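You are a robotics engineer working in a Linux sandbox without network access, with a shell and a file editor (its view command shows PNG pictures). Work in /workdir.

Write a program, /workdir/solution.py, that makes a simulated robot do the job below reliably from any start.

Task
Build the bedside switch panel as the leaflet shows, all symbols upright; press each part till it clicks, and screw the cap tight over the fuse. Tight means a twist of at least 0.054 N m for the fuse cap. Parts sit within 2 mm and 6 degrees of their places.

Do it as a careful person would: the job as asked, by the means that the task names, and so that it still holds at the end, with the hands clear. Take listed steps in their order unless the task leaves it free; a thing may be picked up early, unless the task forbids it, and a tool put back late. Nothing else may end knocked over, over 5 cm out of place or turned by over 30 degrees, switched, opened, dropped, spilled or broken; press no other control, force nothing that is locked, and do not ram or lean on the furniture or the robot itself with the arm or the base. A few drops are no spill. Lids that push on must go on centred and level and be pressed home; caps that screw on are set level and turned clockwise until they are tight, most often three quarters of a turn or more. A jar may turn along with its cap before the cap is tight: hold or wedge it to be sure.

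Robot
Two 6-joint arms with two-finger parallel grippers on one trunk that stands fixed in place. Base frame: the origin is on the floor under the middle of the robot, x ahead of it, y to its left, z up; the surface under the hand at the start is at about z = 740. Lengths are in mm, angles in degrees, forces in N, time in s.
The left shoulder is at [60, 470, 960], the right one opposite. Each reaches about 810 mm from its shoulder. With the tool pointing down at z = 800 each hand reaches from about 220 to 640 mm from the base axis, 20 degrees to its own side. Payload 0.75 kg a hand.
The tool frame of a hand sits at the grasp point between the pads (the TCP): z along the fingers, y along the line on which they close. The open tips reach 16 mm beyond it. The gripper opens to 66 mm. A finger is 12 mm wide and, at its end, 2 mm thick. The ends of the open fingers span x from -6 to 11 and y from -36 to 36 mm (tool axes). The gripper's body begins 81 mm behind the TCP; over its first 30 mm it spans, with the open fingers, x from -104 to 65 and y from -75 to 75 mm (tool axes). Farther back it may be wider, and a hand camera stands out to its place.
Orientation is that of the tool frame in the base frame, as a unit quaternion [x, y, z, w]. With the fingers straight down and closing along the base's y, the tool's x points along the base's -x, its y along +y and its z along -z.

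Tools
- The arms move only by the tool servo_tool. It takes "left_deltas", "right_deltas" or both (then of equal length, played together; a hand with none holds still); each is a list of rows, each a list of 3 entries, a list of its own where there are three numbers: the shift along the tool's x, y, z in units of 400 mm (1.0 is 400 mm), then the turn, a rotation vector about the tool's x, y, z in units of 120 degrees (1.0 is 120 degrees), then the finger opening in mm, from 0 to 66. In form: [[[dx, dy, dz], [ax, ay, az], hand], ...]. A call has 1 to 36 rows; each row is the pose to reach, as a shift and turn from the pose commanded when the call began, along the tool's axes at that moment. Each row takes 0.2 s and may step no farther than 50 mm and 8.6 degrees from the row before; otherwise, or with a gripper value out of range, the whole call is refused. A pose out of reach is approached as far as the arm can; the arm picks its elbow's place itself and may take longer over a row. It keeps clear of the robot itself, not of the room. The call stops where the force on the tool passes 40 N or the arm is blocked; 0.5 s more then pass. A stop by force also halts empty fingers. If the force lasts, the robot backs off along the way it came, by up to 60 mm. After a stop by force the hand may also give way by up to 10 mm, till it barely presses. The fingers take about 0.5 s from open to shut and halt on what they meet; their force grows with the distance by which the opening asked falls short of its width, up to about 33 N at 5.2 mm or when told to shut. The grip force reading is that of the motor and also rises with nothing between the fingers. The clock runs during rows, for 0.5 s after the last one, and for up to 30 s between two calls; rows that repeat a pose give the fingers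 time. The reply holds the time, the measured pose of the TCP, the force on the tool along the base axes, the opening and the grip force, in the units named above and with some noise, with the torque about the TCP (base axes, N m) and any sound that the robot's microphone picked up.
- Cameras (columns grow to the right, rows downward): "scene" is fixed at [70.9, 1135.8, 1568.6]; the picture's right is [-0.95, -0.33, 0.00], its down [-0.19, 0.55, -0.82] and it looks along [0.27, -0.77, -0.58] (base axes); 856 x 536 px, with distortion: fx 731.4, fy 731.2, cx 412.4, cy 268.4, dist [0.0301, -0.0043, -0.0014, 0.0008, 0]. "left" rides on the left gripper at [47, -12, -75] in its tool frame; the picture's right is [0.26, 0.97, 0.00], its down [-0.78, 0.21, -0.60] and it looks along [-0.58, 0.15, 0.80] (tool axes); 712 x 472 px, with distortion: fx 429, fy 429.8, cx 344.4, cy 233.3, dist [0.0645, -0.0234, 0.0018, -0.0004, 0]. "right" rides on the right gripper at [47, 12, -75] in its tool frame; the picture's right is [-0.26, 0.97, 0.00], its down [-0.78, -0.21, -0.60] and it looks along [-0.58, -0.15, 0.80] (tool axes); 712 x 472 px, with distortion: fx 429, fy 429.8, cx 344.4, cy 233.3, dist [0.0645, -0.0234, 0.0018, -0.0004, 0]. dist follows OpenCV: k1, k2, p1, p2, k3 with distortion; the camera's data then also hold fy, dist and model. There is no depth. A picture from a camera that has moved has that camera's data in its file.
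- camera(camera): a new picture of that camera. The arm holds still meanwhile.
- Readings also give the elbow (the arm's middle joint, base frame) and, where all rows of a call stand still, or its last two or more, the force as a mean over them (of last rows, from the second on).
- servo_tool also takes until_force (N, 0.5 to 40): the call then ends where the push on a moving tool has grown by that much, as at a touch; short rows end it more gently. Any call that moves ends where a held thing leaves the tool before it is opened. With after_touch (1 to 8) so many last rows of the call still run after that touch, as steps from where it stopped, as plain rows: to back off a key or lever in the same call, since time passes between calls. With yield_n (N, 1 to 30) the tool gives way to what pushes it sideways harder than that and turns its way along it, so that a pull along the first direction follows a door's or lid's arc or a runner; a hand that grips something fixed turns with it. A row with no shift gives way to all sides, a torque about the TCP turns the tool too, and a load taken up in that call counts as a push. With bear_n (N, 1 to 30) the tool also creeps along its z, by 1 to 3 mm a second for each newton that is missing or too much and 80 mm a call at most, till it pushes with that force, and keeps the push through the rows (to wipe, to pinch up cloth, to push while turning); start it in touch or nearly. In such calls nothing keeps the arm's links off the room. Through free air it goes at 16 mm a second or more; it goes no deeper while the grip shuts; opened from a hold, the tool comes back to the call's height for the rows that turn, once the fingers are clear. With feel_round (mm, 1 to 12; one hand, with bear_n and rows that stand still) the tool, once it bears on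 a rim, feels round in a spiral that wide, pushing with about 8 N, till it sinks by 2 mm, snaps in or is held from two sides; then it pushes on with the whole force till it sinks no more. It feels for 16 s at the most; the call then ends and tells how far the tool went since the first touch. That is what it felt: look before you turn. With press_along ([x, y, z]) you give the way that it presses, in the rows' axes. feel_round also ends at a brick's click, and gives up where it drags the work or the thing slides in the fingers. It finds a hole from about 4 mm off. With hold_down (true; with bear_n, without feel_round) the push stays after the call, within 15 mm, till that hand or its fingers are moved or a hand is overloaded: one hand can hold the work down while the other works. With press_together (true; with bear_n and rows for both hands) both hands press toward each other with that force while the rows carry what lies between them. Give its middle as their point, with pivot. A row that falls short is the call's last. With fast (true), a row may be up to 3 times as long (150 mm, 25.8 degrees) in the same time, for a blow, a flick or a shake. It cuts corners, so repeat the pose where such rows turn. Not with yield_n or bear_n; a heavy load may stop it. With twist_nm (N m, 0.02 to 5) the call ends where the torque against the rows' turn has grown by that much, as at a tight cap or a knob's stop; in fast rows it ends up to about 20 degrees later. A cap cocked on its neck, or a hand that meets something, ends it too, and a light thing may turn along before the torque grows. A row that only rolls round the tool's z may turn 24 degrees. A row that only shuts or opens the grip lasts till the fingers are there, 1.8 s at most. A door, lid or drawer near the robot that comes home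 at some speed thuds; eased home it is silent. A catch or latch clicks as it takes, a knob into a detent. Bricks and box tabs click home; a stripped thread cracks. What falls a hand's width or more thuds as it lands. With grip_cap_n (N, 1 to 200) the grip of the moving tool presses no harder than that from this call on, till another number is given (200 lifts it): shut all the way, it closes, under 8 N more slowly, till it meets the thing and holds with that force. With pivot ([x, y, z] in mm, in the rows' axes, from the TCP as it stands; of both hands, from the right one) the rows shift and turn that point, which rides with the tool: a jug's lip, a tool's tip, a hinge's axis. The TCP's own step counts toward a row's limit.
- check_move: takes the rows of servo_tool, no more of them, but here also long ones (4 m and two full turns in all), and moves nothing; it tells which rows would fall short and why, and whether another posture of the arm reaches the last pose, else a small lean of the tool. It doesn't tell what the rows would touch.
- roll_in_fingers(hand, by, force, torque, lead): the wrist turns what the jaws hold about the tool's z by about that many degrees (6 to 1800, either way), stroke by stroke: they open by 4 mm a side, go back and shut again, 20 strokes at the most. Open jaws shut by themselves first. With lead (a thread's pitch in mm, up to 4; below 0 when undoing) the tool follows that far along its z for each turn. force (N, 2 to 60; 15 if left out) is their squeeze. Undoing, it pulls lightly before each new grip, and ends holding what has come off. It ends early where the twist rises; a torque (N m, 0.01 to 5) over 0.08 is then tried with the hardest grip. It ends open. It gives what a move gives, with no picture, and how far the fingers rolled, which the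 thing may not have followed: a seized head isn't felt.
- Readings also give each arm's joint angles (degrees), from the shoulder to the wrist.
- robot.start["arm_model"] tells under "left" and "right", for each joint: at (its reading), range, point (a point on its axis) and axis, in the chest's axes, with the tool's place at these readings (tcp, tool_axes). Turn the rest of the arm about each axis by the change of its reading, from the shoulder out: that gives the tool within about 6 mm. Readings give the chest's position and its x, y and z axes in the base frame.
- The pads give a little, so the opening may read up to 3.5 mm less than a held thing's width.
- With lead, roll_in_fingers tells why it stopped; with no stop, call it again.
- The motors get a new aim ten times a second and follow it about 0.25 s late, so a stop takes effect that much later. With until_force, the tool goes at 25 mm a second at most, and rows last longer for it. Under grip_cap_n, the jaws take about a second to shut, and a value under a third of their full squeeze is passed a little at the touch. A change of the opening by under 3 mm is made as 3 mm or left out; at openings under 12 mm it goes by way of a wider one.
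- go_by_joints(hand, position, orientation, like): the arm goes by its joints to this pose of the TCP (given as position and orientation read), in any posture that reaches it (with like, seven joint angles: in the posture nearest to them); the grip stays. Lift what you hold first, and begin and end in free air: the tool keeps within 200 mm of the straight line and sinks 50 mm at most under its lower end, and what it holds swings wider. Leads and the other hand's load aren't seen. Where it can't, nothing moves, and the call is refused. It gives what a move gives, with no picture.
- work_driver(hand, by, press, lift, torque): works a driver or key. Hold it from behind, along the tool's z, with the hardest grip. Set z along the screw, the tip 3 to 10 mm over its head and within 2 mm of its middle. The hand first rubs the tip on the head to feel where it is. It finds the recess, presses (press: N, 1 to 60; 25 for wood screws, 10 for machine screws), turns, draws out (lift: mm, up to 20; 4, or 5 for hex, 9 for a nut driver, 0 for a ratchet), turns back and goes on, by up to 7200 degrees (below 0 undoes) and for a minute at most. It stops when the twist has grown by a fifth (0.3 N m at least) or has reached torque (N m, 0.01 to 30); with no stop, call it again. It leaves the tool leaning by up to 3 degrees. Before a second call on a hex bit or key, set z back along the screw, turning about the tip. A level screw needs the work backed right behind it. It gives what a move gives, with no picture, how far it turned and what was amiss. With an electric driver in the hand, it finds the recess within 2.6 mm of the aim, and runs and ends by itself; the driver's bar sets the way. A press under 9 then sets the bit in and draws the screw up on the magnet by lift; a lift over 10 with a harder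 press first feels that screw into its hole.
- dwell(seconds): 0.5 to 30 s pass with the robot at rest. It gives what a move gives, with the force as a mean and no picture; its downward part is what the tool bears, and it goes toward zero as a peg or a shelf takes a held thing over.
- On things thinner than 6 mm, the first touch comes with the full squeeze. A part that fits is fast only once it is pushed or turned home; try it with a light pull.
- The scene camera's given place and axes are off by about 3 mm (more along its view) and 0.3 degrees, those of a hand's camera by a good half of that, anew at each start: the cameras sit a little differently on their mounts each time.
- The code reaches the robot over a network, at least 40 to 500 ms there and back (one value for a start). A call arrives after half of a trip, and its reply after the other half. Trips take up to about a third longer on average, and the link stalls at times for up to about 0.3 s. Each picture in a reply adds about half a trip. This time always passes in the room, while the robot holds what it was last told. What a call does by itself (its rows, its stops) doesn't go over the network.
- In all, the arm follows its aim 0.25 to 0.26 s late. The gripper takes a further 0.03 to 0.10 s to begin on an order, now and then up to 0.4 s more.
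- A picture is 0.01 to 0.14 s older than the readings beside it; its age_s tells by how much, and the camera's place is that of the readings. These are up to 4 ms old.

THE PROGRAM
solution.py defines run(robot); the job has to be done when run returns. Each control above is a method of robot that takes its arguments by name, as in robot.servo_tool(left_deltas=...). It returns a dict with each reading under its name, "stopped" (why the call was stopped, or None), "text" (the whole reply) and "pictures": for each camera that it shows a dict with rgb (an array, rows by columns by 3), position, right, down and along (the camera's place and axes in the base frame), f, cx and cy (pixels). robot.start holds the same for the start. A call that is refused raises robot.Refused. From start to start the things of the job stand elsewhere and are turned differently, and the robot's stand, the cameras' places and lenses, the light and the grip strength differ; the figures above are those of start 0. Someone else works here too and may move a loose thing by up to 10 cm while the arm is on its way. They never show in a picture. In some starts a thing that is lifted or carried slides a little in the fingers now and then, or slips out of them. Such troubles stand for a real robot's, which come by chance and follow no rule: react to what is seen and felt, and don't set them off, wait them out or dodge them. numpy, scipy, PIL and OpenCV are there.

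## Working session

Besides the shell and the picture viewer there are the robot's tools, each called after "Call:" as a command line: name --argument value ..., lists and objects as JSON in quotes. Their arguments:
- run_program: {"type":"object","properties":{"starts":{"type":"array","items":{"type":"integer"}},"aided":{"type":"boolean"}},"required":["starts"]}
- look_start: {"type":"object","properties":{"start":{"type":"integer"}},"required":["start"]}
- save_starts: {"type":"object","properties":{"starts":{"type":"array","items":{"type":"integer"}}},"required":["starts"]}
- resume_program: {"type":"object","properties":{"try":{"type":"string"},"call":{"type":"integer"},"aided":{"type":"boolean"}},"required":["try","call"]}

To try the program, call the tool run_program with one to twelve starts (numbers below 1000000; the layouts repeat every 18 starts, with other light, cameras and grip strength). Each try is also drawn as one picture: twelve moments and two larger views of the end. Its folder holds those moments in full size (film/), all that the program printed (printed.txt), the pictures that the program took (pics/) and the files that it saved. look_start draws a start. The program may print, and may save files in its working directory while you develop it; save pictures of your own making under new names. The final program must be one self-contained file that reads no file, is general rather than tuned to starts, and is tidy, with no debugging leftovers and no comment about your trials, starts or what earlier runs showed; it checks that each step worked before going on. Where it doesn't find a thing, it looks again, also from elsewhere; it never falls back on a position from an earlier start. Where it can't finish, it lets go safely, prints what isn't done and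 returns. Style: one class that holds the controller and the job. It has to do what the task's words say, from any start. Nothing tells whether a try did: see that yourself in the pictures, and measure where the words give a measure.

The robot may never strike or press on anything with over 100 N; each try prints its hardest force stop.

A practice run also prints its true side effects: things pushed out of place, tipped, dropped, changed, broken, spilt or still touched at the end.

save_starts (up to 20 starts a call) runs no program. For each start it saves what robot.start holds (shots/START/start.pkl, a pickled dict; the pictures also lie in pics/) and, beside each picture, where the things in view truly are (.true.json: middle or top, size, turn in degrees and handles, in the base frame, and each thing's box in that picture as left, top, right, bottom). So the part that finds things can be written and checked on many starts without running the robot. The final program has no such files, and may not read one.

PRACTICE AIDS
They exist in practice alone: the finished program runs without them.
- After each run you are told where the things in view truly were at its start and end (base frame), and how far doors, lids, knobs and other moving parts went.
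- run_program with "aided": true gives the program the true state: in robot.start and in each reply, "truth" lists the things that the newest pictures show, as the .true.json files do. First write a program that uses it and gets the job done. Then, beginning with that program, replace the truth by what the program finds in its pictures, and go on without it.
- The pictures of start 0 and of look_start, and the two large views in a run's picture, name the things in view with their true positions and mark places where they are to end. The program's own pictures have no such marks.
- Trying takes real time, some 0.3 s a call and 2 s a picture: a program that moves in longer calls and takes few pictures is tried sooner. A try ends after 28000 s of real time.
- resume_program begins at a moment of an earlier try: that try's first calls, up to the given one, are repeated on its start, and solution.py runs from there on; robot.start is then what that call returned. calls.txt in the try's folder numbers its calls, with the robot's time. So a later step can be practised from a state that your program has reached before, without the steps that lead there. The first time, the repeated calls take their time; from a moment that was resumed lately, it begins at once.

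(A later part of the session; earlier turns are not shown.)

```bash
cd /workdir; cat src/l_job.py devwrap.py; cat sm.py; cat off.py
```

```text
    # ------------------------------------------------------------ fitting the parts

    def see_panel(self, picture, part):
        """The panel's pose as a picture from near by has it, in which a part hides some of it."""
        fit = self.fit(self.panel, [picture], NEAR, others=[part], reach=7)
        if fit.count >= 60 and fit.share < 0.5:
            self.panel.checked = False
            raise Setback('the panel is not as it was')
        self.seen = fit.pose if fit.count >= 60 else self.panel.pose
        self.panel.pose = shift(*self.seen[:2, 3], TABLE) @ turn('z', heading(self.seen))
        return self.seen

    def miss(self, hand, tool):
        """How far the fingertips are from where they would be with the tool at this pose."""
        return ((self.tool(hand) - tool) @ [0, 0, TIP, 1])[:3]

    def choose_seat(self, hand):
        """The pose on the panel that suits the arm best for the held part; for the cap, one that leaves it a turn."""
        arm = self.arms[hand]
        seats = self.seats(arm.held, np.eye(4))
        poses = self.panel.pose @ seats @ arm.grip
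        q = self.angles(hand, poses)
        way = abs(q[:, 5] - 120 * SIDE[hand]) / 50 if arm.held.kind == 'cap' else abs(q - arm.q).sum(-1) / 1000
        cost = np.nan_to_num(self.effort(hand, poses) + way, nan=np.inf, posinf=np.inf)
        if not np.isfinite(cost.min()):
            raise Setback('its seat is out of reach')
        return seats[cost.argmin()]

    def sink(self, hand, tool):
        """Lowers the held part gently to a pose, wiggling it if it catches. False if it stays above."""
        self.slide(hand, tool, step=1.5, push=0)
        for across in (4, 4 if self.arms[hand].held.kind in ROUND else 6):
            if self.miss(hand, tool)[2] > 2.7:
                self.wiggle(hand, tool, 6, across)
        return self.miss(hand, tool)[2] <= 2.7

    def enter(self, hand, seat):
        """Lowers the held part into its seat, anew if it catches. Gives the tool's pose for the seat."""
        arm = self.arms[hand]
        hover, stages, depths = STAGES.get(arm.held.kind, STAGES['module'])
        self.travel(hand, shift(z=hover) @ self.panel.pose @ seat @ arm.grip)
        inward = unit((shoulder(hand) - centre(arm.held)) * [1, 1, 0])
        for near, aside in AIMS:
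            picture = self.check_hold(hand)
            tool = self.see_panel(picture, arm.held) @ seat @ arm.grip
            self.clicked, aim = False, shift(*(near * inward + aside * np.cross(Z, inward))) @ tool
            if all(self.settle(hand, shift(z=height) @ aim, 0.6, 3, step=4) and self.miss(hand, aim)[2] < height + 3
                   for height in stages) and all(self.sink(hand, shift(z=height) @ aim) for height in depths):
                return shift(*self.miss(hand, tool)[:2] / 2) @ tool
            self.slide(hand, shift(z=hover - self.miss(hand, aim)[2]) @ self.tool(hand), step=10)
        raise Setback('it does not go in')

    def press(self, hand, tool, limit):
        """Presses down toward a pose, harder and harder up to a force, till something clicks."""
        for push in range(2, 60, 7):
            if self.clicked or not self.slide(hand, tool, push=-push * Z, step=4):
                break
            if not 0.4 * push - 4 < self.arms[hand].force[2] < limit:
                break
        gap = self.miss(hand, tool)[2]
        self.slide(hand, self.tool(hand), push=0)
        return gap

    def press_on(self, hand, point, limit=40):
        """Presses on a point of the panel with the fingers shut. Gives how far above it they ended."""
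        bearings, leans = (grid.ravel() for grid in np.meshgrid(np.arange(0, 360, 15), (0, -12, 12, 25)))
        poses = shift(z=7 * np.sin(np.radians(abs(leans)))) @ tool_at(apply(self.seen, point)[0], bearings, leans)
        cost = self.effort(hand, poses) + abs(self.angles(hand, poses) - self.arms[hand].q).sum(-1) / 300
        if not np.isfinite(cost).any():
            raise Setback('that is out of reach')
        tool = poses[np.nanargmin(cost + abs(leans) / 20)]
        self.travel(hand, shift(z=26) @ tool, 0)
        self.settle(hand, shift(z=14) @ tool, 1.2, 2, step=7)
        self.slide(hand, tool, step=3, push=-2 * Z)
        for across in (4, 6, 8):
            if self.miss(hand, tool)[2] > 6:
                self.wiggle(hand, shift(z=5) @ tool, 5, across)
        gap = self.press(hand, tool, limit) if self.miss(hand, tool)[2] <= 6 else self.miss(hand, tool)[2]
        self.slide(hand, shift(z=35) @ tool, step=15)
        return gap

    def press_home(self, hand, thing, seat):
        """Presses on a part that stands in its seat till it clicks."""
        top = thing.shape.corners[:, 2].max()
        spots = {'socket': [(0, 0, top)], 'regulator': [(0, 0, top)], 'holder': [(0, 0, top)], 'knob': [(0, 0, top)],
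                 'frame': [(0, 0, top), (45, 0, top), (-45, 0, top)], 'cover': [(0, 0, top), (45, 0, top), (-45, 0, top)]}
        spots = spots.get(thing.kind, [(0, 0, top - 1.6 * (top > FACE))])
        for spot in (spots * 3)[:4]:
            if not self.clicked and self.press_on(hand, apply(seat, np.array(spot))[0]) > 6:
                break
        if not self.clicked:
            thing.checked = False
            raise Setback('it does not click')

    def rolls(self, hand, tool, way):
        """Poses in which the tool goes round the cap's neck as far as the wrist can; way 1 is clockwise."""
        neck = (self.panel.pose @ self.part('cap').seat)[:3, 3]
        poses = shift(*neck) @ turn('z', -way * np.arange(6, 300, 6)) @ shift(*-neck) @ tool
        return poses[np.minimum.accumulate(np.minimum(self.room(hand, poses) + 4,
                                                      150 - abs(self.angles(hand, poses)[:, 5]))
                                           + 20 * (np.arange(len(poses)) < 3)) > 0]

    def take_cap_anew(self, hand, way):
        """Lets go of the cap on its neck, turns the wrist against the way and takes the cap again."""
        cap = self.part('cap')
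        self.fingers(hand, 34)
        for stage in ('turn', 'centre'):
            panel = self.see_panel(self.snap(hand), cap)
            tool = tool_at((panel @ cap.seat)[:3, 3] + 8 * Z, heading(self.tool(hand)))
            cap.pose = self.panel.pose @ cap.seat
            self.settle(hand, tool, 0.6, 3, step=5)
            if stage == 'turn':
                self.follow(hand, self.angles(hand, np.vstack([tool[None], self.rolls(hand, tool, -way)])))
        if self.fingers(hand, 0) < 10:
            cap.fallen, cap.checked = True, False
            self.release(hand, 66)
            raise Setback('it is not on its neck')
        return tool

    def turn_cap(self, hand, tool, way, most):
        """Turns the cap on its neck by so many degrees, or till it stands firm against two grips running.
        Gives the angle."""
        arm, twists, firm = self.arms[hand], [], 0
        for _ in range(12):
            poses, width, begun = self.rolls(hand, tool, way), arm.width, len(twists)
            for k in range(0, len(poses) - 1, 2):
                pair = shift(z=-way * k / 40) @ poses[k:k + 2]
                free = self.follow(hand, self.angles(hand, pair), push=-3 * Z) and arm.width > width - 1.5
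                twists.append(way * arm.twist)
                if not free or len(twists) > max(8, begun + 2) and np.mean(twists[-3:]) > np.median(twists) + 0.06:
                    firm += 1
                    break
                if 12 * len(twists) > most:
                    return most
            else:
                firm = 0
            if firm == 2:
                break
            tool = self.take_cap_anew(hand, way)
        return 12 * len(twists)

    def screw(self, hand, tool):
        """Screws the cap, which stands on its neck, tight, and feels whether it has come down."""
        arm = self.arms[hand]
        cap, arm.held = arm.held, None
        angle = self.turn_cap(hand, shift(z=3.8) @ tool, 1, 1500)
        self.release(hand, 30)
        cap.pose = self.panel.pose @ cap.seat
        if abs(self.press_on(hand, apply(cap.seat, 19 * Z)[0], 5)) > 2.2:
            self.slide(hand, shift(z=-45) @ self.tool(hand), 34, step=6)
            self.turn_cap(hand, self.take_cap_anew(hand, -1), -1, angle % 1500 + 30)
            arm.held, arm.hold, arm.grip = cap, arm.width, inv(shift(z=4) @ cap.pose) @ self.tool(hand)
            raise Setback('it does not take the thread')

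    def insert(self, thing, hand):
        """Fits the held part."""
        arm, seat = self.arms[hand], self.choose_seat(hand)
        tool = self.enter(hand, seat)
        if thing.kind == 'cap':
            self.screw(hand, tool)
        else:
            if thing.kind not in ('cover', 'fuse') and norm(arm.grip[:2, 3]) < 50:
                self.press(hand, tool, 22)
            self.release(hand, arm.width + 9)
            thing.pose = self.panel.pose @ seat
            if thing.kind != 'fuse':
                self.press_home(hand, thing, seat)
        self.join(thing, seat)

    def join(self, thing, seat):
        """From now on the part is one with the panel."""
        thing.fitted = True
        added = [(colour, apply(seat, solid)) for colour, solid in thing.shape.solids]
        self.panel.shape = make_shape(*self.panel.shape.solids, *added, step=4)

    def install(self, thing):
        """Takes a part from where it lies to its seat, changing the grip on the table as often as need be."""
        for other in self.parts:
            lost = other.pose is None or other.fallen and not other.checked
            if lost and (other is thing or thing.kind in PLATES and not other.fitted):
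                self.relocate(other)
        for other in self.others(thing) if thing.kind in PLATES else []:
            if other.shape.radius < 50 and inside(centre(other), thing, 5):
                self.set_aside(other)
        for _ in range(5):
            plan = self.take(thing, lambda: self.plan(thing))
            if plan.spot is None:
                return self.insert(thing, plan.hand)
            self.put(plan.hand, plan.spot)
        raise Setback('no grip leads to its seat')

    # ------------------------------------------------------------ the job

    def prepare(self):
        """Surveys the table, calibrates both arms on the big parts and finds the small ones."""
        big = [self.panel, self.part('frame'), self.part('cover')]
        pictures = self.survey('right') + self.survey('left')
        for thing in big:
            found = self.search(thing, pictures, (380, 700, -560, 560))
            if not found:
                raise Setback(f'the {thing.kind} is not to be seen')
            thing.pose = found[0][1]
        self.calibrate_by(pictures, big, rough=True)
        for hand, plate in (('left', big[1]), ('right', big[2])):
            pictures += self.views(hand, centre(plate), 235, ((-75, -10), (-25, 15), (25, -30), (75, -10)))
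            pictures += self.views(hand, centre(self.panel), 270, ((0, -10),))
        for _ in range(2):
            good, share = self.calibrate_by(pictures, big)
        if share < 0.75 or min(sum(sighting.hand == hand for sighting in good) for hand in SIDE) < 6:
            raise Setback('the pictures do not agree')
        for kind in ('fuse', 'privacy', 'cooling', 'housekeeping', 'holder'):
            self.find(self.part(kind), pictures, AREA)
        for group in LOOK_ALIKES:
            self.share_out([thing for thing in self.parts if thing.kind in group], pictures)
        for kind in ('knob', 'cap'):
            self.find(self.part(kind), pictures, AREA)
        for thing, picture in product(self.parts, pictures):
            if thing.kind in WIDE and thing.pose is not None and not thing.known:
                self.read_face(thing, picture)
        for thing in self.parts:
            thing.known = thing.checked = False
        for thing in big:
            thing.checked = True
        self.carve(pictures)
        self.keep(good)

    def attempt(self, what, step, *arguments, tries=7):
        """Does a step, starting it again after a setback. False if it never worked."""
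        for self.setbacks in range(tries):
            try:
                self.recover()
                step(*arguments)
                return True
            except (Setback, ValueError, self.robot.Refused) as setback:
                self.report(what, setback)
        return False

    @staticmethod
    def report(what, setback):
        print(f'{what}: {setback}')

    def recover(self):
        """Makes sure of the panel's place and empties the hands."""
        if self.moored and not self.panel.checked:
            self.relocate(self.panel)
        for hand, arm in self.arms.items():
            if arm.held:
                self.put_away(hand)
        if self.blocked:
            self.make_room(self.blocked)

    def retire(self):
        for hand in SIDE:
            self.park(hand)

    def run(self):
        ready = bool(self.sightings) or self.attempt('survey', self.prepare, tries=3)
        ready = ready and (self.moored or self.attempt('base', self.bring_base))
        for thing in self.parts:
            ready = ready and (thing.fitted or self.attempt(thing.kind, self.install, thing))
        self.attempt('clearing the hands', self.retire, tries=3)
        left = [thing.kind for thing in self.parts if not thing.fitted]
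        print('Not fitted: ' + ', '.join(left) if left else 'The panel is built.')


def run(robot):
    PanelBuilder(robot).run()
"development wrapper: logging, truth comparison, checkpoints"
import sys,os,pickle,time,copy,traceback
sys.path.insert(0,'/workdir')
np.set_printoptions(suppress=True,linewidth=220,formatter={'float':'{:.1f}'.format})
NAME={'switch panel base':'base','grid frame':'frame','cover plate':'cover','fuse block':'block','light switch':'light','lamp switch':'lamp','cooling switch':'cooling','privacy switch':'privacy','housekeeping switch':'housekeeping','charger module':'charger','socket module':'socket','fuse holder':'holder','fan regulator':'regulator','regulator knob':'knob','fuse cap':'cap','fuse':'fuse'}
class Stop(Exception): pass
class Spy:
    def __init__(s,robot): s.r=robot; s.start=robot.start; s.n=0; s.truth=None; s.wait=0; s.Refused=robot.Refused
    def __getattr__(s,name):
        def call(**k):
            s.n+=1; t=time.time(); r=getattr(s.r,name)(**k); s.wait+=time.time()-t
            if name=='camera': s.truth=r.get('truth'); s.shot=r['pictures'][k['camera']]
            if r.get('stopped'): LOG('   STOPPED',r['stopped'][:150])
            for l in r['text'].split('\n'):
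                if l.startswith('heard') or 'out of reach' in l: LOG('   ',l[:160])
            return r
        return call
FLOG=open('log.txt','w')
def LOG(*a): print('#%d'%SPY.n,*a,file=FLOG,flush=True)
def tp(p): return '%s y%.1f t%.1f'%(p[:3,3]-[0,0,740],heading(p) if abs(p[2,2])>.5 else np.degrees(np.arctan2(-p[1,2],-p[0,2])),np.degrees(np.arccos(np.clip(p[2,2],-1,1)))) if p is not None else None
def small(t): return Record(**{k:v for k,v in vars(t).items() if k!='shape'})
class Dev(PanelBuilder):
    def save(s,tag):
        if getattr(s,'saved',None)==SPY.n and tag!='end': return
        s.saved=SPY.n
        pickle.dump({k:v for k,v in vars(s).items() if k not in('robot',)},open('ck_%d.pkl'%SPY.n,'wb')); LOG('====',tag,'real %.0f sim %.0f'%(time.time()-T0,s.reply['time_s']))
    def snap(s,hand):
        p=super().snap(hand); p.n=SPY.n; sh=SPY.shot
        os.makedirs('d',exist_ok=True); cv2.imwrite('d/%04d.png'%SPY.n,sh['rgb'][...,::-1])
        pickle.dump(dict(hand=hand,shot={k:v for k,v in sh.items() if k!='rgb'},arms=copy.deepcopy({h:Record(**{k:(v if k!='held' else v and [t is v for t in s.things].index(True)) for k,v in vars(a).items()}) for h,a in s.arms.items()}),things=[small(t) for t in s.things],truth=SPY.truth),open('d/%04d.pkl'%SPY.n,'wb'))
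        return p
    def tr(s,t):
        if not SPY.truth or t.pose is None: return ''
        l=[x for x in SPY.truth if x['name'] in NAME]
        if not l: return ''
        x=min(l,key=lambda x:norm(x['centre']-centre(t))+10*(NAME[x['name']]!=t.kind)); return '| true %s d=%s y%d t%d z%s'%(NAME[x['name']],centre(t)-x['centre'],x['yaw'],x['tilt'],x['foot_top_z'][0])
    def fit_near(s,*a,**k):
        f=super().fit_near(*a,**k); s.fits=getattr(s,'fits',[])+[f]; return f
    def plan_drag(s):
        p=super().plan_drag(); LOG('  drag',p.hand,p.grip[:3,3],'->',tp(p.spot[-1])); return p
    def fit(s,*a,**k):
        s.lastfit=f=super().fit(*a,**k); return f
    def calibrate_by(s,pictures,things,rough=False):
        r=super().calibrate_by(pictures,things,rough); LOG('calibrate',len(r[0]),'share %.2f'%r[1],[tp(t.pose) for t in things]); return r
    def find(s,t,pictures,region,odd=False):
        r=super().find(t,pictures,region,odd); LOG('  find',t.kind,r,tp(t.pose)); return r
    def observe(s,t,pictures):
        b=t.pose; s.fits=[]; r=super().observe(t,pictures); s.lastfit=max(s.fits,key=lambda f:f.share) if s.fits else s.lastfit; LOG('  observe',t.kind,r,'%.2f/%d'%(s.lastfit.share,s.lastfit.count),tp(t.pose),'known' if t.known else '','moved %.1f %.1f'%apart(b,t.pose) if t.pose is not None else '',s.tr(t)); return r
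    def plan(s,t,aside=False):
        t0=time.time(); p=super().plan(t,aside); LOG('  plan',t.kind,p.hand,'lean %.0f'%np.degrees(np.arccos(np.clip(-(t.pose@p.grip)[2,2],-1,1))),'q',s.angles(p.hand,t.pose@p.grip).round(),'->',tp(p.spot),'%.1fs'%(time.time()-t0)); return p
    def choose_berth(s):
        b=super().choose_berth(); LOG('berth',tp(b)); return b
    def check_hold(s,hand):
        a=s.arms[hand]; g=a.grip; p=super().check_hold(hand); LOG('  hold',a.held.kind,'w',a.width,'%.2f/%d'%(s.lastfit.share,s.lastfit.count),to_vector(inv(g)@a.grip),s.tr(a.held)); return p
    def see_panel(s,picture,part):
        b=s.panel.pose
        try: return super().see_panel(picture,part)
        finally: LOG('  aim','%.2f/%d'%(s.lastfit.share,s.lastfit.count),'panel moved',to_vector(inv(b)@s.lastfit.pose))
    def wiggle(s,hand,pose,down,across):
        r=super().wiggle(hand,pose,down,across); LOG('    wiggle',across,'miss',s.miss(hand,pose),'F',s.arms[hand].force); return r
    def press_on(s,hand,point,limit=40):
        r=super().press_on(hand,point,limit); LOG('   press_on',point,'gap %.1f'%r,s.clicked); return r
    def turn_cap(s,hand,*a):
        s.save('turn cap'); s.tw=[]; r=super().turn_cap(hand,*a); LOG('   turned',r,' '.join('%d'%round(100*x) for x in s.tw)); s.tw=None; return r
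    def take_cap_anew(s,hand,way):
        w=s.arms[hand].width; tw,s.tw=getattr(s,'tw',None),None; r=super().take_cap_anew(hand,way); s.tw=tw
        LOG('   regrip w %.1f -> %.1f q6 %.0f'%(w,s.arms[hand].width,s.arms[hand].q[5]),s.tr(s.part('cap'))); return r
    def follow(s,hand,*a,**k):
        r=super().follow(hand,*a,**k)
        if getattr(s,'tw',None) is not None: s.tw.append(s.arms[hand].twist)
        return r
    def insert(s,t,hand):
        s.save('insert '+t.kind); return super().insert(t,hand)
    def retire(s):
        if all(t.fitted for t in s.parts):
            s.views('right',centre(s.panel),260,[(0,-10)]); LOG('FINAL',verdict(SPY.truth))
        super().retire()
    def slide(s,hand,pose,*a,**k):
        r=super().slide(hand,pose,*a,**k); arm=s.arms[hand]
        if k.get('step',25)<=4: LOG('    slide push',norm(k.get('push',0)),'miss',((s.tool(hand)-pose)@[0,0,TIP,1])[:3],'F',arm.force,'w',arm.width)
        return r
    def attempt(s,what,step,*a,**k):
        s.save(what)
        if what==STOP_AT: raise Stop()
        return super().attempt(what,step,*a,**k)
    def take(s,t,choose):
        s.save('take '+t.kind); return super().take(t,choose)
    def report(s,what,setback):
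        LOG('!! SETBACK',traceback.format_exc().split('\n')[-2]); s.nset=getattr(s,'nset',0)+1; print(what,setback)
        if isinstance(setback,ValueError): LOG(traceback.format_exc()[-900:])
        if s.nset>MAX_SETBACKS: raise Stop()
def verdict(truth):
    if not truth: return ''
    b=[x for x in truth if x['name']=='switch panel base']
    if not b: return 'no base'
    P=shift(*b[0]['centre'][:2],TABLE)@turn('z',b[0]['yaw']); out=[]
    for k,seat in LEAFLET:
        c=apply(P@seat,SHAPES[k].middle)[0]; l=[x for x in truth if NAME.get(x['name'])==k]
        if not l: out.append(k+' unseen'); continue
        x=min(l,key=lambda x:norm(x['centre']-c)); d=x['centre']-c; dy=wrap(x['yaw']-b[0]['yaw'])
        if norm(d[:2])>2.5 or abs(d[2])>1.3 or x['tilt']>3 or (k not in ROUND+('cover',) and abs(dy)>4): out.append('%s %s %d'%(k,d,dy))
    return out
def refresh(J):
    seats={id(t):s for t,(k,s) in zip(J.parts,LEAFLET)}
    for t in J.things[1:]: t.shape=SHAPES[t.kind]; t.seat=seats.get(id(t))
def run(robot):
    global SPY,T0
    SPY=Spy(robot); T0=time.time()
    if RESUME:
        J=Dev.__new__(Dev); vars(J).update(pickle.load(open('/workdir/runs/'+RESUME,'rb'))); J.robot=SPY; SPY.n=int(RESUME.split('_')[-1][:-4]); J.clicked=getattr(J,'clicked',False); J.blocked=getattr(J,'blocked',None); J.setbacks=J.nset=0; refresh(J); J.carve([])
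    else: J=Dev(SPY)
    try:
        if SCRIPT: SCRIPT(J)
        else: J.run()
    except Stop: print('stopped')
    except Exception: LOG('CRASH',traceback.format_exc()[-1500:]); print('CRASH')
    finally:
        import resource; J.save('end'); LOG('cpu %.0f rss %d'%(time.process_time(),resource.getrusage(0).ru_maxrss/1000)); J.save('end')
"sm.py run...: one-line story of each run"
import sys,re,glob
for pat in sys.argv[1:]:
  for d in sorted(glob.glob('/workdir/runs/'+pat+'*')):
    out=[]; last=None; L=open(d+'/log.txt').read().split('\n'); takes=0; F=0
    for i,l in enumerate(L):
        m=re.match(r'#(\d+) +(.*)',l)
        if not m: continue
        n,t=m.groups()
        if t.startswith('==== take'): out.append('+')
        elif t.startswith('===='): out.append(' %s@%s'%(t.split()[1][:5],n))
        elif t.startswith('heard'):
            f=re.search(r'F \[\S+ \S+ (\S+)\] w (\S+)',L[i+1]); out.append('(%s%s)'%(t[7:].replace('snap',''),'%.0f%s'%(float(f[1]),'p'*(float(f[2])<1)) if f else ''))
        elif t.startswith('STOPPED'): out.append('[STOP@%s]'%n)
        elif t.startswith('!!'): out.append('[!%s@%s]'%(t.split('Setback:')[-1].strip()[:28],n))
        elif t.startswith('CRASH'): out.append('[CRASH@%s]'%n)
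        elif t.startswith('observe') and ' False ' in t: out.append('[gone %s@%s]'%(t.split()[1][:5],n))
        elif t.startswith('drag'): pass
    print(d.split('/')[-1]+':',''.join(out),re.findall(r'real \d+ sim \d+',L[-2])[:1])
"offline helpers"
import sys,pickle,time,glob,json
import numpy as np
W='/workdir/'
def build(extra=''):
    fs=sorted(glob.glob(W+'src/*.py')); out=''
    for f in fs:
        t=open(f).read()
        if t.startswith('    #') and 'class PanelBuilder' not in out: out+='\nclass PanelBuilder:\n'
        out+=t
    return out
exec(compile(build(),'built','exec'))
open(W+'v/built.py','w').write(build())
np.set_printoptions(suppress=True,linewidth=200,precision=2)
from mont import mont
NAME={'switch panel base':'base','grid frame':'frame','cover plate':'cover','fuse block':'block','light switch':'light','lamp switch':'lamp','cooling switch':'cooling','privacy switch':'privacy','housekeeping switch':'housekeeping','charger module':'charger','socket module':'socket','fuse holder':'holder','fan regulator':'regulator','regulator knob':'knob','fuse cap':'cap','fuse':'fuse'}
def pose_of(t):
    k=NAME[t['name']]; c=SHAPES[k].corners
    R=turn('z',t['yaw'])@turn('y',-t['tilt'])
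    return shift(*t['centre'])@R@shift(z=-t['size'][2]/2) if t['tilt']>10 else shift(*t['centre'][:2],t['foot_top_z'][0])@R
def true_things(i):
    import truth as T
    ts=T.truth(i%18)
    for f in glob.glob(W+'runs/011_start%d/log.pkl'%(i%18)):
        for e in pickle.load(open(f,'rb')):
            for t in e['truth']:
                if not any(o['name']==t['name'] and norm(np.subtract(o['centre'],t['centre']))<15 for o in ts): ts.append(t)
    return [Record(kind=NAME[t['name']],pose=pose_of(t),t=t) for t in ts if t['name'] in NAME]
def draw(J,p,things,cam=None,s=1):
    cam=J.camera(p) if cam is None else cam
    im=cv2.resize(np.clip(p.rgb[...,::-1],0,255).astype(np.uint8),None,fx=s,fy=s,interpolation=cv2.INTER_CUBIC).copy()
    for t in things:
        i=J.seen_edges(p,cam,t,t.pose,[])
        for u in project(p,cam,apply(t.pose,t.shape.points[i])): cv2.circle(im,tuple(np.round(((u+.5)*s-.5)*16).astype(int)),10,(255,0,255),-1,cv2.LINE_AA,4)
    c,_=cv2.findContours(cv2.resize(p.mask,None,fx=s,fy=s).astype(np.uint8),cv2.RETR_LIST,cv2.CHAIN_APPROX_SIMPLE); cv2.drawContours(im,c,-1,(0,255,255))
    return im
def survey(i,run='011'):
    start=pickle.load(open(W+f'shots/{i}/start.pkl','rb')); J=PanelBuilder(Record(start=start)); ps=[]
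    for e in pickle.load(open(W+f'runs/{run}_start{i}/log.pkl','rb')):
        J.note(e['r']); ps.append(J.develop(e['h'],dict(e['pic'],rgb=cv2.imread(W+f'runs/{run}_start{i}/'+e['file'])[...,::-1])))
    return J,ps,start
COL={'mat':(60,110,60),'dark':(90,40,90),'black':(40,40,40),'slate':(200,140,110),'grey':(170,170,170),'steel':(200,200,120),'white':(255,255,255),'gold':(0,140,200),'wood':(130,180,230),'brown':(30,60,130),'red':(0,0,255),'yellow':(0,255,255),'green':(0,255,0),'blue':(255,0,0)}
def classes(p):
    L=np.array([likeness(p.tone,c) for c in COL]); k=L.argmax(0); m=L.max(0)[...,None]
    return np.uint8((np.array(list(COL.values()))[k]*m+(1-m)*[255,0,255])*p.mask[...,None])

def loadck(path):
    J=PanelBuilder.__new__(PanelBuilder); vars(J).update(pickle.load(open(W+'runs/'+path,'rb'))); return J
def loadpic(run,n,J=None,own=True):
    """picture n of a run; with own, J's arms/things are set as at that time"""
    e=pickle.load(open(W+f'runs/{run}/d/{n:04d}.pkl','rb'))
    if J is None: J=PanelBuilder.__new__(PanelBuilder); own=True
    if own:
        J.things=[Record(shape=SHAPES[t.kind],**vars(t)) for t in e['things']]; J.panel,J.block,*J.parts=J.things
        J.arms=e['arms']
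        for a in J.arms.values(): a.held=J.things[a.held] if isinstance(a.held,int) and not isinstance(a.held,bool) else None
    else: J.arms[e['hand']].width=e['arms'][e['hand']].width
    p=J.develop(e['hand'],dict(e['shot'],rgb=cv2.imread(W+f'runs/{run}/d/{n:04d}.png')[...,::-1])); p.n=n; p.truth=e['truth']
    return J,p
def picnums(run): return sorted(int(f[-8:-4]) for f in glob.glob(W+f'runs/{run}/d/*.png'))
def rebuild(J):
    """panel shape with the fitted parts"""
    for t in J.parts:
        if t.fitted: J.join(t,t.seat)
    for h,a in J.arms.items():
        if a.held is not None: a.held.pose=J.tool(h)@inv(a.grip)
def drawfit(J,p,t,pose,others=(),s=2,im=None,col=(255,0,255)):
    cam=J.camera(p)
    if im is None: im=cv2.resize(np.clip(p.rgb[...,::-1],0,255).astype(np.uint8),None,fx=s,fy=s,interpolation=cv2.INTER_CUBIC).copy()
    i=J.seen_edges(p,cam,t,pose,others)
    for u in project(p,cam,apply(pose,t.shape.points[i])): cv2.circle(im,tuple(np.round(((u+.5)*s-.5)*16).astype(int)),20,col,-1,cv2.LINE_AA,4)
    return im
def mapim(J,without=None):
    T=J.terrain(without); h=T.heights; im=cv2.applyColorMap(np.uint8(np.clip(h*3,0,255)),cv2.COLORMAP_JET); im[h==0]=(60,60,60); im[(h==0)&J.mat]=(60,110,60)
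    im=im[:270,60:-60][::-1,::-1]; return cv2.resize(im,None,fx=2,fy=2,interpolation=cv2.INTER_NEAREST)
```

```bash
cd /workdir; for r in runs/04[56]*; do grep -Hn -B5 -A3 "pop" $r/log.txt | cut -c1-190 | sed 's/runs\///; s/\/log.txt//' ; done; python3 sm.py 045 046
```

```text
045_start3-157-#300     slide push 2.0 miss [-0.5 0.1 1.4] F [-4.1 -5.6 6.5] w 43.8
045_start3-158-#301     slide push 9.0 miss [-0.2 0.2 1.2] F [0.6 -1.3 14.3] w 43.8
045_start3-159-#302     slide push 16.0 miss [-0.0 0.1 1.0] F [-0.1 -3.1 22.2] w 43.8
045_start3-160-#303     heard: snap
045_start3-161-#303     slide push 23.0 miss [-0.0 0.0 0.8] F [-8.2 -9.2 26.6] w 43.8
045_start3:162:#305     heard: pop
045_start3-163-#306 ==== lamp real 431 sim 542
045_start3-164-#306   plan lamp right lean 40 q [9.0 32.0 121.0 49.0 55.0 29.0] -> [340.0 -260.0 0.0] y140.0 t0.0 0.6s
045_start3-165-#308   observe lamp True 0.81/151 [318.4 -275.8 9.5] y120.1 t86.0 known moved 1.7 0.1 | true lamp d=[5.1 -4.8 -0.3] y121 t86 z739.0
--
045_start3-188-#340     slide push 23.0 miss [-0.2 0.0 1.4] F [5.5 6.0 19.5] w 43.8
045_start3-189-#341     slide push 30.0 miss [-0.3 -0.2 1.2] F [8.1 9.6 26.8] w 43.8
045_start3-190-#342     heard: snap
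045_start3-191-#342     slide push 37.0 miss [-0.5 -0.4 0.8] F [-6.2 -7.9 37.2] w 43.8
045_start3-192-#343    STOPPED stopped in row 1 (right hand): the force on the tool passed its limit at 40 N (the readings are from after the stop); the commanded pose is now th
045_start3:193:#343     heard: pop
045_start3-194-#345 ==== cooling real 478 sim 601
045_start3-195-#345   plan cooling right lean 20 q [22.0 32.0 105.0 31.0 44.0 78.0] -> None 0.0s
045_start3-196-#347   observe cooling True 0.77/130 [432.2 -243.2 -0.0] y-80.8 t0.0 known moved 1.0 0.8 | true cooling d=[5.2 -5.2 -0.7] y-80 t0 z740.0
046_start4-567-#910     slide push 9.0 miss [0.2 -0.6 1.0] F [3.0 2.8 16.4] w 0.0
046_start4-568-#911     slide push 16.0 miss [0.2 -0.6 0.8] F [-0.8 -3.1 22.7] w 0.0
046_start4-569-#912     slide push 23.0 miss [0.2 -0.7 0.7] F [-1.3 -2.3 27.5] w 0.0
046_start4-570-#913     heard: snap
046_start4-571-#913     slide push 30.0 miss [0.2 -0.6 -0.4] F [1.5 0.1 36.5] w 0.0
046_start4:572:#914     heard: pop
046_start4-573-#915    press_on [45.0 35.0 83.6] gap -0.4 False
046_start4-574-#918     slide push 2.0 miss [-0.8 -1.6 0.2] F [1.5 1.1 11.9] w 0.0
046_start4-575-#919     slide push 2.0 miss [-0.4 -1.0 0.3] F [-2.5 -3.8 3.9] w 0.0
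045_start0:  surve@0 base@59++[STOP@95][!it slipped out of the finger@95]+[gone regul@97]+++ frame@178 inser@187(26) light@200 inser@206(22) light@222+ inser@243(31) lamp@261+ inser@282(24) cooli@300+ inser@322(27) regul@340 inser@349(17) socke@363 inser@372(21) charg@389++ inser@420(27) priva@439+ inser@459(19) house@475 inser@481(20) holde@497++ inser@530(28) cover@546 inser@553(31p) fuse@575 inser@582 cap@592 inser@597 turn@606 knob@741 inser@748(20) clear@762 end@766 end@766 ['real 1267 sim 1515']
045_start10:  surve@0 base@59+[gone light@74]+++++ frame@189 inser@196(33) light@209++ inser@241(34) light@258 inser@266(24p) lamp@290+ inser@311(19) cooli@327++ inser@359(28) regul@376 inser@383(19) socke@400 inser@408(25) charg@425+ inser@446() priva@464++ inser@500(32) house@517+ inser@538(25) holde@554+ inser@576(29) cover@590 inser@596(31p) fuse@617 inser@624 cap@633 inser@640 turn@650 knob@784++++[!no grip leads to its seat@854]++[!there is no way to take it@871]+[!there is no way to take it@877]+[!there is no way to take it@883]+[!there is no way to take it@889]+[!there is no way to take it@895]+[!there is no way to take it@901] end@909 end@909 ['real 1373 sim 1513']
045_start3:  surve@0 base@59+++++ frame@161 inser@168(26p) light@203++ inser@237(28) light@254++ inser@290(27)(pop) lamp@306+ inser@325(37)[STOP@343](pop) cooli@345 inser@350(16) regul@366 inser@372(22) socke@389 inser@396(27) charg@416 inser@421(23) priva@438+ inser@459(20) house@474 inser@480(27) holde@495+ inser@517(31) cover@534[!there is no way to take it@534]++ inser@562(34p) fuse@581 inser@588 cap@597 inser@605 turn@614 knob@758 inser@766(30) clear@815 end@819 end@819 ['real 1248 sim 1312']
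045_start8:  surve@0 base@59++[gone house@84]+++++[gone charg@163][gone charg@175]++ frame@241[!the fingers missed it@251]+ inser@256(23) light@269+ inser@288(27) light@303+ inser@321(29) lamp@336 inser@341(24) cooli@358 inser@366(29) regul@382 inser@389(22) socke@405 inser@411(22) charg@426 inser@435(26) priva@449++ inser@479(19) house@494++ inser@527(24) holde@540 inser@549(21) cover@565+ inser@584(24p) fuse@605 inser@611 cap@620 inser@627 turn@634 knob@769 inser@775(26) clear@788 end@792 end@792 ['real 1088 sim 1279']
046_start14:  surve@0 base@57[gone light@62][!there is no way to take it@111]+[!the fingers missed it@125]+[!the fingers missed it@131]+[!the fingers missed it@137]+[!the fingers missed it@143]+[!the fingers missed it@149]+[!the fingers missed it@155] clear@155 end@157 end@157 ['real 369 sim 280']
046_start4:  surve@0 base@59++[!the fingers missed it@93]++[!there is no way to take it@109]+++ frame@177 inser@183(26) light@194+ inser@214() light@231++ inser@261(29) lamp@278+ inser@298(22) cooli@313++ inser@344(27) regul@361 inser@369(24) socke@386 inser@392(28p) charg@417 inser@424(21) priva@440++ inser@469(25) house@484+ inser@504(28) holde@519[!there is no way to take it@519]+++ inser@555(26p) cover@581 inser@590(25p) fuse@612 inser@618 cap@628[!there is no way to take it@628]+[!it could not be made out@658]+[!it could not be made out@670]+[!it could not be made out@682]+[!it could not be made out@694]+++ inser@724 turn@731 knob@862 inser@867(36p)(pop)[STOP@924][STOP@936][!it does not click@938]+[gone knob@940][!it is nowhere to be seen@1022][!it is nowhere to be seen@1098] end@1098 end@1098 ['real 2321 sim 2163']
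046_start6:  surve@0 base@59+++++ frame@166 inser@174(25) light@187+ inser@206(20) light@222+ inser@243(28) lamp@261++ inser@294(28) cooli@311[!there is no way to take it@311]+++ inser@349(36p) regul@375 inser@383(26) socke@399 inser@407(26) charg@424++ inser@461(24) priva@478+ inser@500(21) house@517 inser@524(26) holde@539+ inser@560(20) cover@573[gone knob@575][gone knob@585][gone knob@627][gone knob@669][!it is nowhere to be seen@669][gone knob@711]+[gone knob@755][gone knob@765][gone knob@807][gone knob@849][!it is nowhere to be seen@849][gone knob@891][gone knob@933][!it is nowhere to be seen@933]+[gone knob@977][gone knob@987][gone knob@1029][gone knob@1073][gone knob@1085][gone knob@1097][gone knob@1107][gone knob@1149][gone knob@1191][!it is nowhere to be seen@1191][gone knob@1233][gone knob@1275][!it is nowhere to be seen@1275][gone knob@1317][gone knob@1359][!it is nowhere to be seen@1359][gone knob@1401]+[!the fingers missed it@1453] clear@1453 end@1455 end@1455 ['real 2359 sim 2370']
046_start7:  surve@0 base@59+++++ frame@152[!the fingers missed it@162]++ inser@184(27p) light@202++ inser@238(27) light@253++ inser@286(24) lamp@304++ inser@337(20) cooli@353 inser@360(29p) regul@387 inser@394(23) socke@408 inser@416(33) charg@434+ inser@456(30) priva@474+ inser@494(26) house@508+ inser@527[STOP@551](0p) holde@553++ inser@584(27) cover@601+ inser@621(29p) fuse@642 inser@649 cap@707++ inser@749 turn@758 knob@889 inser@896(30) clear@911 end@915 end@915 ['real 1634 sim 1412']
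```

```bash
cd /workdir; cat s1.py; ls runs | tail -12; for r in runs/047* runs/048*; do echo $r; cut -c1-150 $r/log.txt | tail -45; done; ls runs/046_start4/ck* | tr '\n' ' '
```

```text
def SCRIPT(J):
    t=J.parts[1]; h='right'; P=apply(t.seat,np.array([0,0,33.1]))[0]
    def look(): J.views(h,centre(J.panel),260,[(0,-10)]); LOG('truth',[(x['name'][:5],x['centre'],x['foot_top_z']) for x in SPY.truth if x['centre'][2]>780])
    look()
    mode=None
    def press(hand,tool,limit):
        for push in (2,9,16,23,30,34):
            if not J.slide(hand,tool,push=-push*Z,step=5) or J.arms[hand].force[2]>33: break
        J.robot.dwell(seconds=3); LOG('  held',push,J.arms[hand].force,J.miss(hand,tool))
        here=J.tool(hand)
        if mode=='slow': J.follow(hand,[J.angles(hand,here)]*12,push=-np.linspace(push,0,12)[:,None]*Z)
        else: J.slide(hand,here,push=0)
        LOG('  relaxed',mode,J.arms[hand].force,J.miss(hand,tool)); return 0
    J.press=press
    for mode in ('slow','slow','slow','fast','fast','fast'): J.press_on(h,P,36)
    del J.press; look()
044_start8
045_start0
045_start10
045_start3
045_start8
046_start14
046_start4
046_start6
046_start7
047_start3
048_start4
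049_start4
runs/047_start3
#308 truth [('grid frame', [376.0, 23.0, 793.0], [787.0, 798.0]), ('light switch', [411.0, 79.0, 795.0], [777.0, 812.0]), ('light switch', [412.0, 57.
#312     slide push 2.0 miss [0.2 0.8 2.5] F [-1.0 -1.8 6.9] w 0.0
#313     slide push 2.0 miss [1.5 0.8 5.8] F [-6.1 -8.1 -1.8] w 0.0
#314     slide push 9.0 miss [1.6 -0.3 2.0] F [8.2 11.5 7.9] w 0.0
#315     heard: snap
#315     slide push 16.0 miss [1.4 -0.3 1.3] F [-0.9 -1.1 20.7] w 0.0
#317    press_on [-33.8 35.0 69.7] gap 1.3 True
#321     slide push 2.0 miss [-0.9 -0.4 1.0] F [4.4 5.2 12.1] w 0.0
#322     slide push 2.0 miss [-0.6 -0.1 1.3] F [7.7 12.8 -0.3] w 0.0
#323     slide push 9.0 miss [-0.7 -0.3 1.0] F [0.9 1.9 15.7] w 0.0
#324     slide push 16.0 miss [-0.7 -0.5 1.1] F [6.9 10.1 13.5] w 0.0
#325     slide push 23.0 miss [-0.6 -0.2 0.9] F [-12.4 -18.5 28.4] w 0.0
#326     slide push 30.0 miss [-0.6 -0.3 0.9] F [3.0 4.2 28.6] w 0.0
#327     slide push 37.0 miss [-0.7 -0.4 1.0] F [-3.6 -5.0 33.9] w 0.0
#329    press_on [-33.8 35.0 69.7] gap 1.0 False
#331 truth [('grid frame', [376.0, 23.0, 793.0], [787.0, 798.0]), ('light switch', [411.0, 79.0, 795.0], [777.0, 812.0]), ('light switch', [411.0, 56.
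#331 CRASH Traceback (most recent call last):
  File "solution.py", line 1805, in run
    if SCRIPT: SCRIPT(J)
               ~~~~~~^^^
  File "solution.py", line 1828, in SCRIPT
    pull(J,h,t,t.seat,g); look()
    ~~~~^^^^^^^^^^^^^^^^
  File "solution.py", line 1815, in pull
    J.travel(h,shift(z=30)@tool,56); J.settle(h,shift(z=10)@tool,1,3); J.settle(h,tool,1,3,step=5); LOG('grip',J.fingers(h,0))
    ~~~~~~~~^^^^^^^^^^^^^^^^^^^^^^^
  File "solution.py", line 678, in travel
    raise Setback('there is no free way')
<run_path>.Setback: there is no free way

#331 ==== end real 25 sim 569
#331 cpu 2 rss 141
#331 ==== end real 25 sim 569
runs/048_start4
#944 grip 22.2
#945     slide push 0.0 miss [-1.2 -0.8 -3.8] F [0.6 0.9 -8.0] w 22.2
#946     slide push 3.0 miss [-0.6 -0.5 -1.1] F [-1.1 -0.6 -8.3] w 22.2
#947     slide push 6.0 miss [-0.6 -0.3 -0.7] F [1.4 1.4 -8.6] w 22.2
#948     slide push 0.0 miss [-0.1 -0.3 0.9] F [1.5 1.3 9.7] w 22.2
#952 truth [('grid ', 794.0, [788.0, 799.0]), ('fan r', 799.0, [778.0, 820.0]), ('cover', 800.0, [795.0, 805.0]), ('regul', 817.0, [810.0, 825.0])]
#956     slide push 2.0 miss [-0.5 -1.5 1.0] F [-1.3 -2.4 10.0] w 0.0
#957     slide push 2.0 miss [-0.4 -1.5 0.9] F [-1.8 -4.5 11.9] w 0.0
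#958     slide push 9.0 miss [-0.1 -1.9 0.6] F [-1.8 -2.1 16.0] w 0.0
#959     slide push 16.0 miss [-0.0 -1.9 0.5] F [-4.0 -5.1 24.4] w 0.0
#960     slide push 23.0 miss [-0.0 -1.9 0.3] F [-2.6 -3.3 30.2] w 0.0
#961    STOPPED stopped in row 1 (right hand): the force on the tool passed its limit at 40 N (the readings are from after the stop); the commanded po
#961     slide push 30.0 miss [2.8 -2.8 1.5] F [2.9 3.0 3.8] w 0.0
#963    press_on [45.0 35.0 83.6] gap 1.5 False
#965 truth [('grid ', 794.0, [788.0, 799.0]), ('fan r', 799.0, [778.0, 820.0]), ('cover', 800.0, [795.0, 805.0]), ('regul', 817.0, [810.0, 825.0])]
#969     slide push 2.0 miss [-1.5 -2.2 1.2] F [-1.1 -1.4 9.9] w 0.0
#970     slide push 2.0 miss [-1.3 -2.2 1.1] F [-7.4 -9.1 8.8] w 0.0
#971     slide push 9.0 miss [-1.1 -2.2 0.5] F [-5.9 -7.6 16.1] w 0.0
#972     slide push 16.0 miss [-1.0 -2.2 0.4] F [-4.8 -6.4 23.0] w 0.0
#973     slide push 23.0 miss [-0.9 -2.2 0.3] F [-2.4 -4.2 31.6] w 0.0
#974     slide push 30.0 miss [-1.0 -2.2 0.2] F [-6.2 -8.0 32.6] w 0.0
#975    STOPPED stopped in row 1 (right hand): the force on the tool passed its limit at 40 N (the readings are from after the stop); the commanded po
#975     slide push 37.0 miss [2.2 -3.3 1.3] F [3.3 2.8 3.3] w 0.0
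#977    press_on [45.0 35.0 83.6] gap 1.3 False
#979 truth [('grid ', 794.0, [788.0, 799.0]), ('fan r', 799.0, [778.0, 820.0]), ('cover', 800.0, [795.0, 805.0]), ('regul', 817.0, [810.0, 825.0])]
#983 grip 22.2
#984     slide push 0.0 miss [-0.6 -0.5 -3.1] F [2.8 2.5 -7.7] w 22.2
#985     slide push 3.0 miss [-0.7 -0.5 -2.7] F [0.2 0.9 -9.0] w 22.2
#986     slide push 6.0 miss [-0.8 -0.8 -1.3] F [-0.1 1.2 -8.3] w 22.2
#987     slide push 9.0 miss [-0.3 0.2 1.5] F [3.7 5.9 -8.7] w 22.2
#988     slide push 0.0 miss [0.4 -0.2 0.2] F [0.3 0.3 5.9] w 22.2
#992 truth [('grid ', 794.0, [788.0, 799.0]), ('fan r', 799.0, [778.0, 820.0]), ('cover', 800.0, [795.0, 805.0]), ('regul', 817.0, [810.0, 825.0])]
#992 ==== end real 75 sim 1968
#992 cpu 3 rss 143
#992 ==== end real 75 sim 1968
runs/046_start4/ck_0.pkl runs/046_start4/ck_106.pkl runs/046_start4/ck_1098.pkl runs/046_start4/ck_116.pkl runs/046_start4/ck_130.pkl runs/046_start4/ck_144.pkl runs/046_start4/ck_177.pkl runs/046_start4/ck_183.pkl runs/046_start4/ck_194.pkl runs/046_start4/ck_206.pkl runs/046_start4/ck_214.pkl runs/046_start4/ck_231.pkl runs/046_start4/ck_243.pkl runs/046_start4/ck_255.pkl runs/046_start4/ck_261.pkl runs/046_start4/ck_278.pkl runs/046_start4/ck_292.pkl runs/046_start4/ck_298.pkl runs/046_start4/ck_313.pkl runs/046_start4/ck_326.pkl runs/046_start4/ck_338.pkl runs/046_start4/ck_344.pkl runs/046_start4/ck_361.pkl runs/046_start4/ck_369.pkl runs/046_start4/ck_386.pkl runs/046_start4/ck_392.pkl runs/046_start4/ck_417.pkl runs/046_start4/ck_424.pkl runs/046_start4/ck_440.pkl runs/046_start4/ck_452.pkl runs/046_start4/ck_464.pkl runs/046_start4/ck_469.pkl runs/046_start4/ck_484.pkl runs/046_start4/ck_499.pkl runs/046_start4/ck_504.pkl runs/046_start4/ck_519.pkl runs/046_start4/ck_526.pkl runs/046_start4/ck_537.pkl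 runs/046_start4/ck_548.pkl runs/046_start4/ck_555.pkl runs/046_start4/ck_581.pkl runs/046_start4/ck_59.pkl runs/046_start4/ck_590.pkl runs/046_start4/ck_612.pkl runs/046_start4/ck_618.pkl runs/046_start4/ck_628.pkl runs/046_start4/ck_634.pkl runs/046_start4/ck_658.pkl runs/046_start4/ck_670.pkl runs/046_start4/ck_682.pkl runs/046_start4/ck_694.pkl runs/046_start4/ck_705.pkl runs/046_start4/ck_717.pkl runs/046_start4/ck_724.pkl runs/046_start4/ck_73.pkl runs/046_start4/ck_731.pkl runs/046_start4/ck_85.pkl runs/046_start4/ck_862.pkl runs/046_start4/ck_867.pkl runs/046_start4/ck_93.pkl runs/046_start4/ck_938.pkl 
```

```bash
cd /workdir; ls runs/048_start4 | head; tail -32 runs/048_start4/solution.py 2>/dev/null; head -12 runs/048_start4/log.txt | cut -c1-200; sed -n 556,600p runs/046_start4/log.txt | cut -c1-140
```

```text
calls.txt
ck_992.pkl
d
film
film.png
log.txt
pics
printed.txt
solution.py
    seats={id(t):s for t,(k,s) in zip(J.parts,LEAFLET)}
    for t in J.things[1:]: t.shape=SHAPES[t.kind]; t.seat=seats.get(id(t))
def run(robot):
    global SPY,T0
    SPY=Spy(robot); T0=time.time()
    if RESUME:
        J=Dev.__new__(Dev); vars(J).update(pickle.load(open('/workdir/runs/'+RESUME,'rb'))); J.robot=SPY; SPY.n=int(RESUME.split('_')[-1][:-4]); J.clicked=getattr(J,'clicked',False); J.blocked=getattr(J,'blocked',None); J.setbacks=J.nset=0; refresh(J); J.carve([])
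    else: J=Dev(SPY)
    try:
        if SCRIPT: SCRIPT(J)
        else: J.run()
    except Stop: print('stopped')
    except Exception: LOG('CRASH',traceback.format_exc()[-1500:]); print('CRASH')
    finally:
        import resource; J.save('end'); LOG('cpu %.0f rss %d'%(time.process_time(),resource.getrusage(0).ru_maxrss/1000)); J.save('end')

STOP_AT=None; RESUME='046_start4/ck_938.pkl'; MAX_SETBACKS=6; SCRIPT=None
def pull(J,h,t,seat,grip):
    a=J.arms[h]; tool=J.seen@seat@grip
    J.travel(h,shift(z=50)@tool,40); J.settle(h,shift(z=14)@tool,1,3); J.settle(h,tool,1,3,step=5); LOG('grip',J.fingers(h,0))
    tool=J.tool(h)
    for f in (0,3,6,9,13,17,22,27):
        J.slide(h,shift(z=4)@tool,push=f*Z,step=4); m=J.miss(h,tool)
        if m[2]>3: break
    J.slide(h,tool,push=0,step=4); J.release(h,40)
def SCRIPT(J):
    t=J.part('knob'); h='right'; P=apply(t.seat,np.array([0,0,15.]))[0]
    def look(): J.views(h,centre(J.panel),260,[(0,-10)]); LOG('truth',[(x['name'][:5],x['centre'][2],x['foot_top_z']) for x in SPY.truth if 'regul' in x['name'] or 'frame' in x['name'] or 'cover' in x['name']])
    gs=[shift(z=8.5)@tool_at(-2*Z,b) for b in range(0,360,30)]; g=min(gs,key=lambda g:J.effort(h,(J.seen@t.seat@g)[None])[0])
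    pull(J,h,t,t.seat,g); look()
    for k in range(2): J.clicked=False; J.press_on(h,P,36); look()
    pull(J,h,t,t.seat,g); look()
#944 grip 22.2
#945     slide push 0.0 miss [-1.2 -0.8 -3.8] F [0.6 0.9 -8.0] w 22.2
#946     slide push 3.0 miss [-0.6 -0.5 -1.1] F [-1.1 -0.6 -8.3] w 22.2
#947     slide push 6.0 miss [-0.6 -0.3 -0.7] F [1.4 1.4 -8.6] w 22.2
#948     slide push 0.0 miss [-0.1 -0.3 0.9] F [1.5 1.3 9.7] w 22.2
#952 truth [('grid ', 794.0, [788.0, 799.0]), ('fan r', 799.0, [778.0, 820.0]), ('cover', 800.0, [795.0, 805.0]), ('regul', 817.0, [810.0, 825.0])]
#956     slide push 2.0 miss [-0.5 -1.5 1.0] F [-1.3 -2.4 10.0] w 0.0
#957     slide push 2.0 miss [-0.4 -1.5 0.9] F [-1.8 -4.5 11.9] w 0.0
#958     slide push 9.0 miss [-0.1 -1.9 0.6] F [-1.8 -2.1 16.0] w 0.0
#959     slide push 16.0 miss [-0.0 -1.9 0.5] F [-4.0 -5.1 24.4] w 0.0
#960     slide push 23.0 miss [-0.0 -1.9 0.3] F [-2.6 -3.3 30.2] w 0.0
#961    STOPPED stopped in row 1 (right hand): the force on the tool passed its limit at 40 N (the readings are from after the stop); the commanded pose is now the me
#894     slide push 0.0 miss [0.7 0.4 0.6] F [-6.9 -8.2 -0.3] w 21.8
#895     slide push 0.0 miss [0.3 0.2 0.7] F [-5.1 -8.3 0.3] w 21.8
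#896     slide push 0.0 miss [0.4 0.2 0.3] F [-2.3 -3.5 1.8] w 21.8
#897     slide push 0.0 miss [-0.6 1.8 1.4] F [1.6 2.0 2.5] w 21.8
#898     slide push 0.0 miss [-0.4 1.0 0.6] F [0.4 -0.5 3.0] w 21.8
#899     slide push 2.0 miss [-0.1 1.0 1.9] F [-6.2 -7.8 4.8] w 21.8
#900     slide push 9.0 miss [0.2 1.1 1.2] F [0.7 1.3 15.0] w 21.8
#901     slide push 16.0 miss [0.1 1.1 1.0] F [2.6 5.8 20.5] w 21.8
#902     slide push 23.0 miss [0.0 0.6 0.7] F [-1.0 -1.6 23.8] w 21.8
#908     slide push 2.0 miss [0.0 -0.6 1.2] F [-3.6 -4.7 7.1] w 0.0
#909     slide push 2.0 miss [0.1 -0.7 1.2] F [-7.1 -8.2 5.3] w 0.0
#910     slide push 9.0 miss [0.2 -0.6 1.0] F [3.0 2.8 16.4] w 0.0
#911     slide push 16.0 miss [0.2 -0.6 0.8] F [-0.8 -3.1 22.7] w 0.0
#912     slide push 23.0 miss [0.2 -0.7 0.7] F [-1.3 -2.3 27.5] w 0.0
#913     heard: snap
#913     slide push 30.0 miss [0.2 -0.6 -0.4] F [1.5 0.1 36.5] w 0.0
#914     heard: pop
#915    press_on [45.0 35.0 83.6] gap -0.4 False
#918     slide push 2.0 miss [-0.8 -1.6 0.2] F [1.5 1.1 11.9] w 0.0
#919     slide push 2.0 miss [-0.4 -1.0 0.3] F [-2.5 -3.8 3.9] w 0.0
#920     slide push 9.0 miss [-0.2 -0.6 0.0] F [-1.4 -1.8 13.7] w 0.0
#921     slide push 16.0 miss [-0.1 -0.6 -0.1] F [-3.8 -4.4 17.9] w 0.0
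#922     slide push 23.0 miss [-0.1 -0.6 -0.2] F [2.5 1.1 27.4] w 0.0
#923     slide push 30.0 miss [-0.1 -0.5 -0.3] F [-0.5 -1.7 30.7] w 0.0
#924    STOPPED stopped in row 1 (right hand): the force on the tool passed its limit at 45 N (the readings are from after the stop); the co
#924     slide push 37.0 miss [-0.8 -0.4 0.1] F [0.5 2.3 1.1] w 0.0
#926    press_on [45.0 35.0 83.6] gap 0.1 False
#930     slide push 2.0 miss [0.4 -0.8 0.2] F [2.1 1.8 10.4] w 0.0
#931     slide push 2.0 miss [0.4 -0.8 0.2] F [5.8 6.5 5.3] w 0.0
#932     slide push 9.0 miss [0.4 -0.8 0.1] F [-0.1 -2.0 10.8] w 0.0
#933     slide push 16.0 miss [0.5 -0.8 0.0] F [1.7 1.2 19.6] w 0.0
#934     slide push 23.0 miss [0.4 -0.9 -0.1] F [-0.8 -3.0 26.8] w 0.0
#935     slide push 30.0 miss [0.4 -1.0 -0.2] F [-4.5 -5.9 33.5] w 0.0
#936    STOPPED stopped in row 1 (right hand): the force on the tool passed its limit at 41 N (the readings are from after the stop); the co
#936     slide push 37.0 miss [0.3 -0.8 0.3] F [2.1 3.6 4.8] w 0.0
#938    press_on [45.0 35.0 83.6] gap 0.3 False
#938 !! SETBACK <run_path>.Setback: it does not click
#938 ==== take knob real 2078 sim 1898
#938   plan knob right lean 12 q [57.0 43.0 70.0 -12.0 72.0 127.0] -> None 0.1s
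#940   find knob False [370.4 -70.8 68.6] y176.1 t0.0
#940   observe knob False 0.70/91 [370.4 -70.8 68.6] y176.1 t0.0 known moved 0.0 0.0 | true knob d=[-4.6 1.2 0.1] y-166 t0 z809.0
#946   find knob False None
#984   find knob False None
#1022   find knob False None
#1022 !! SETBACK <run_path>.Setback: it is nowhere to be seen
```

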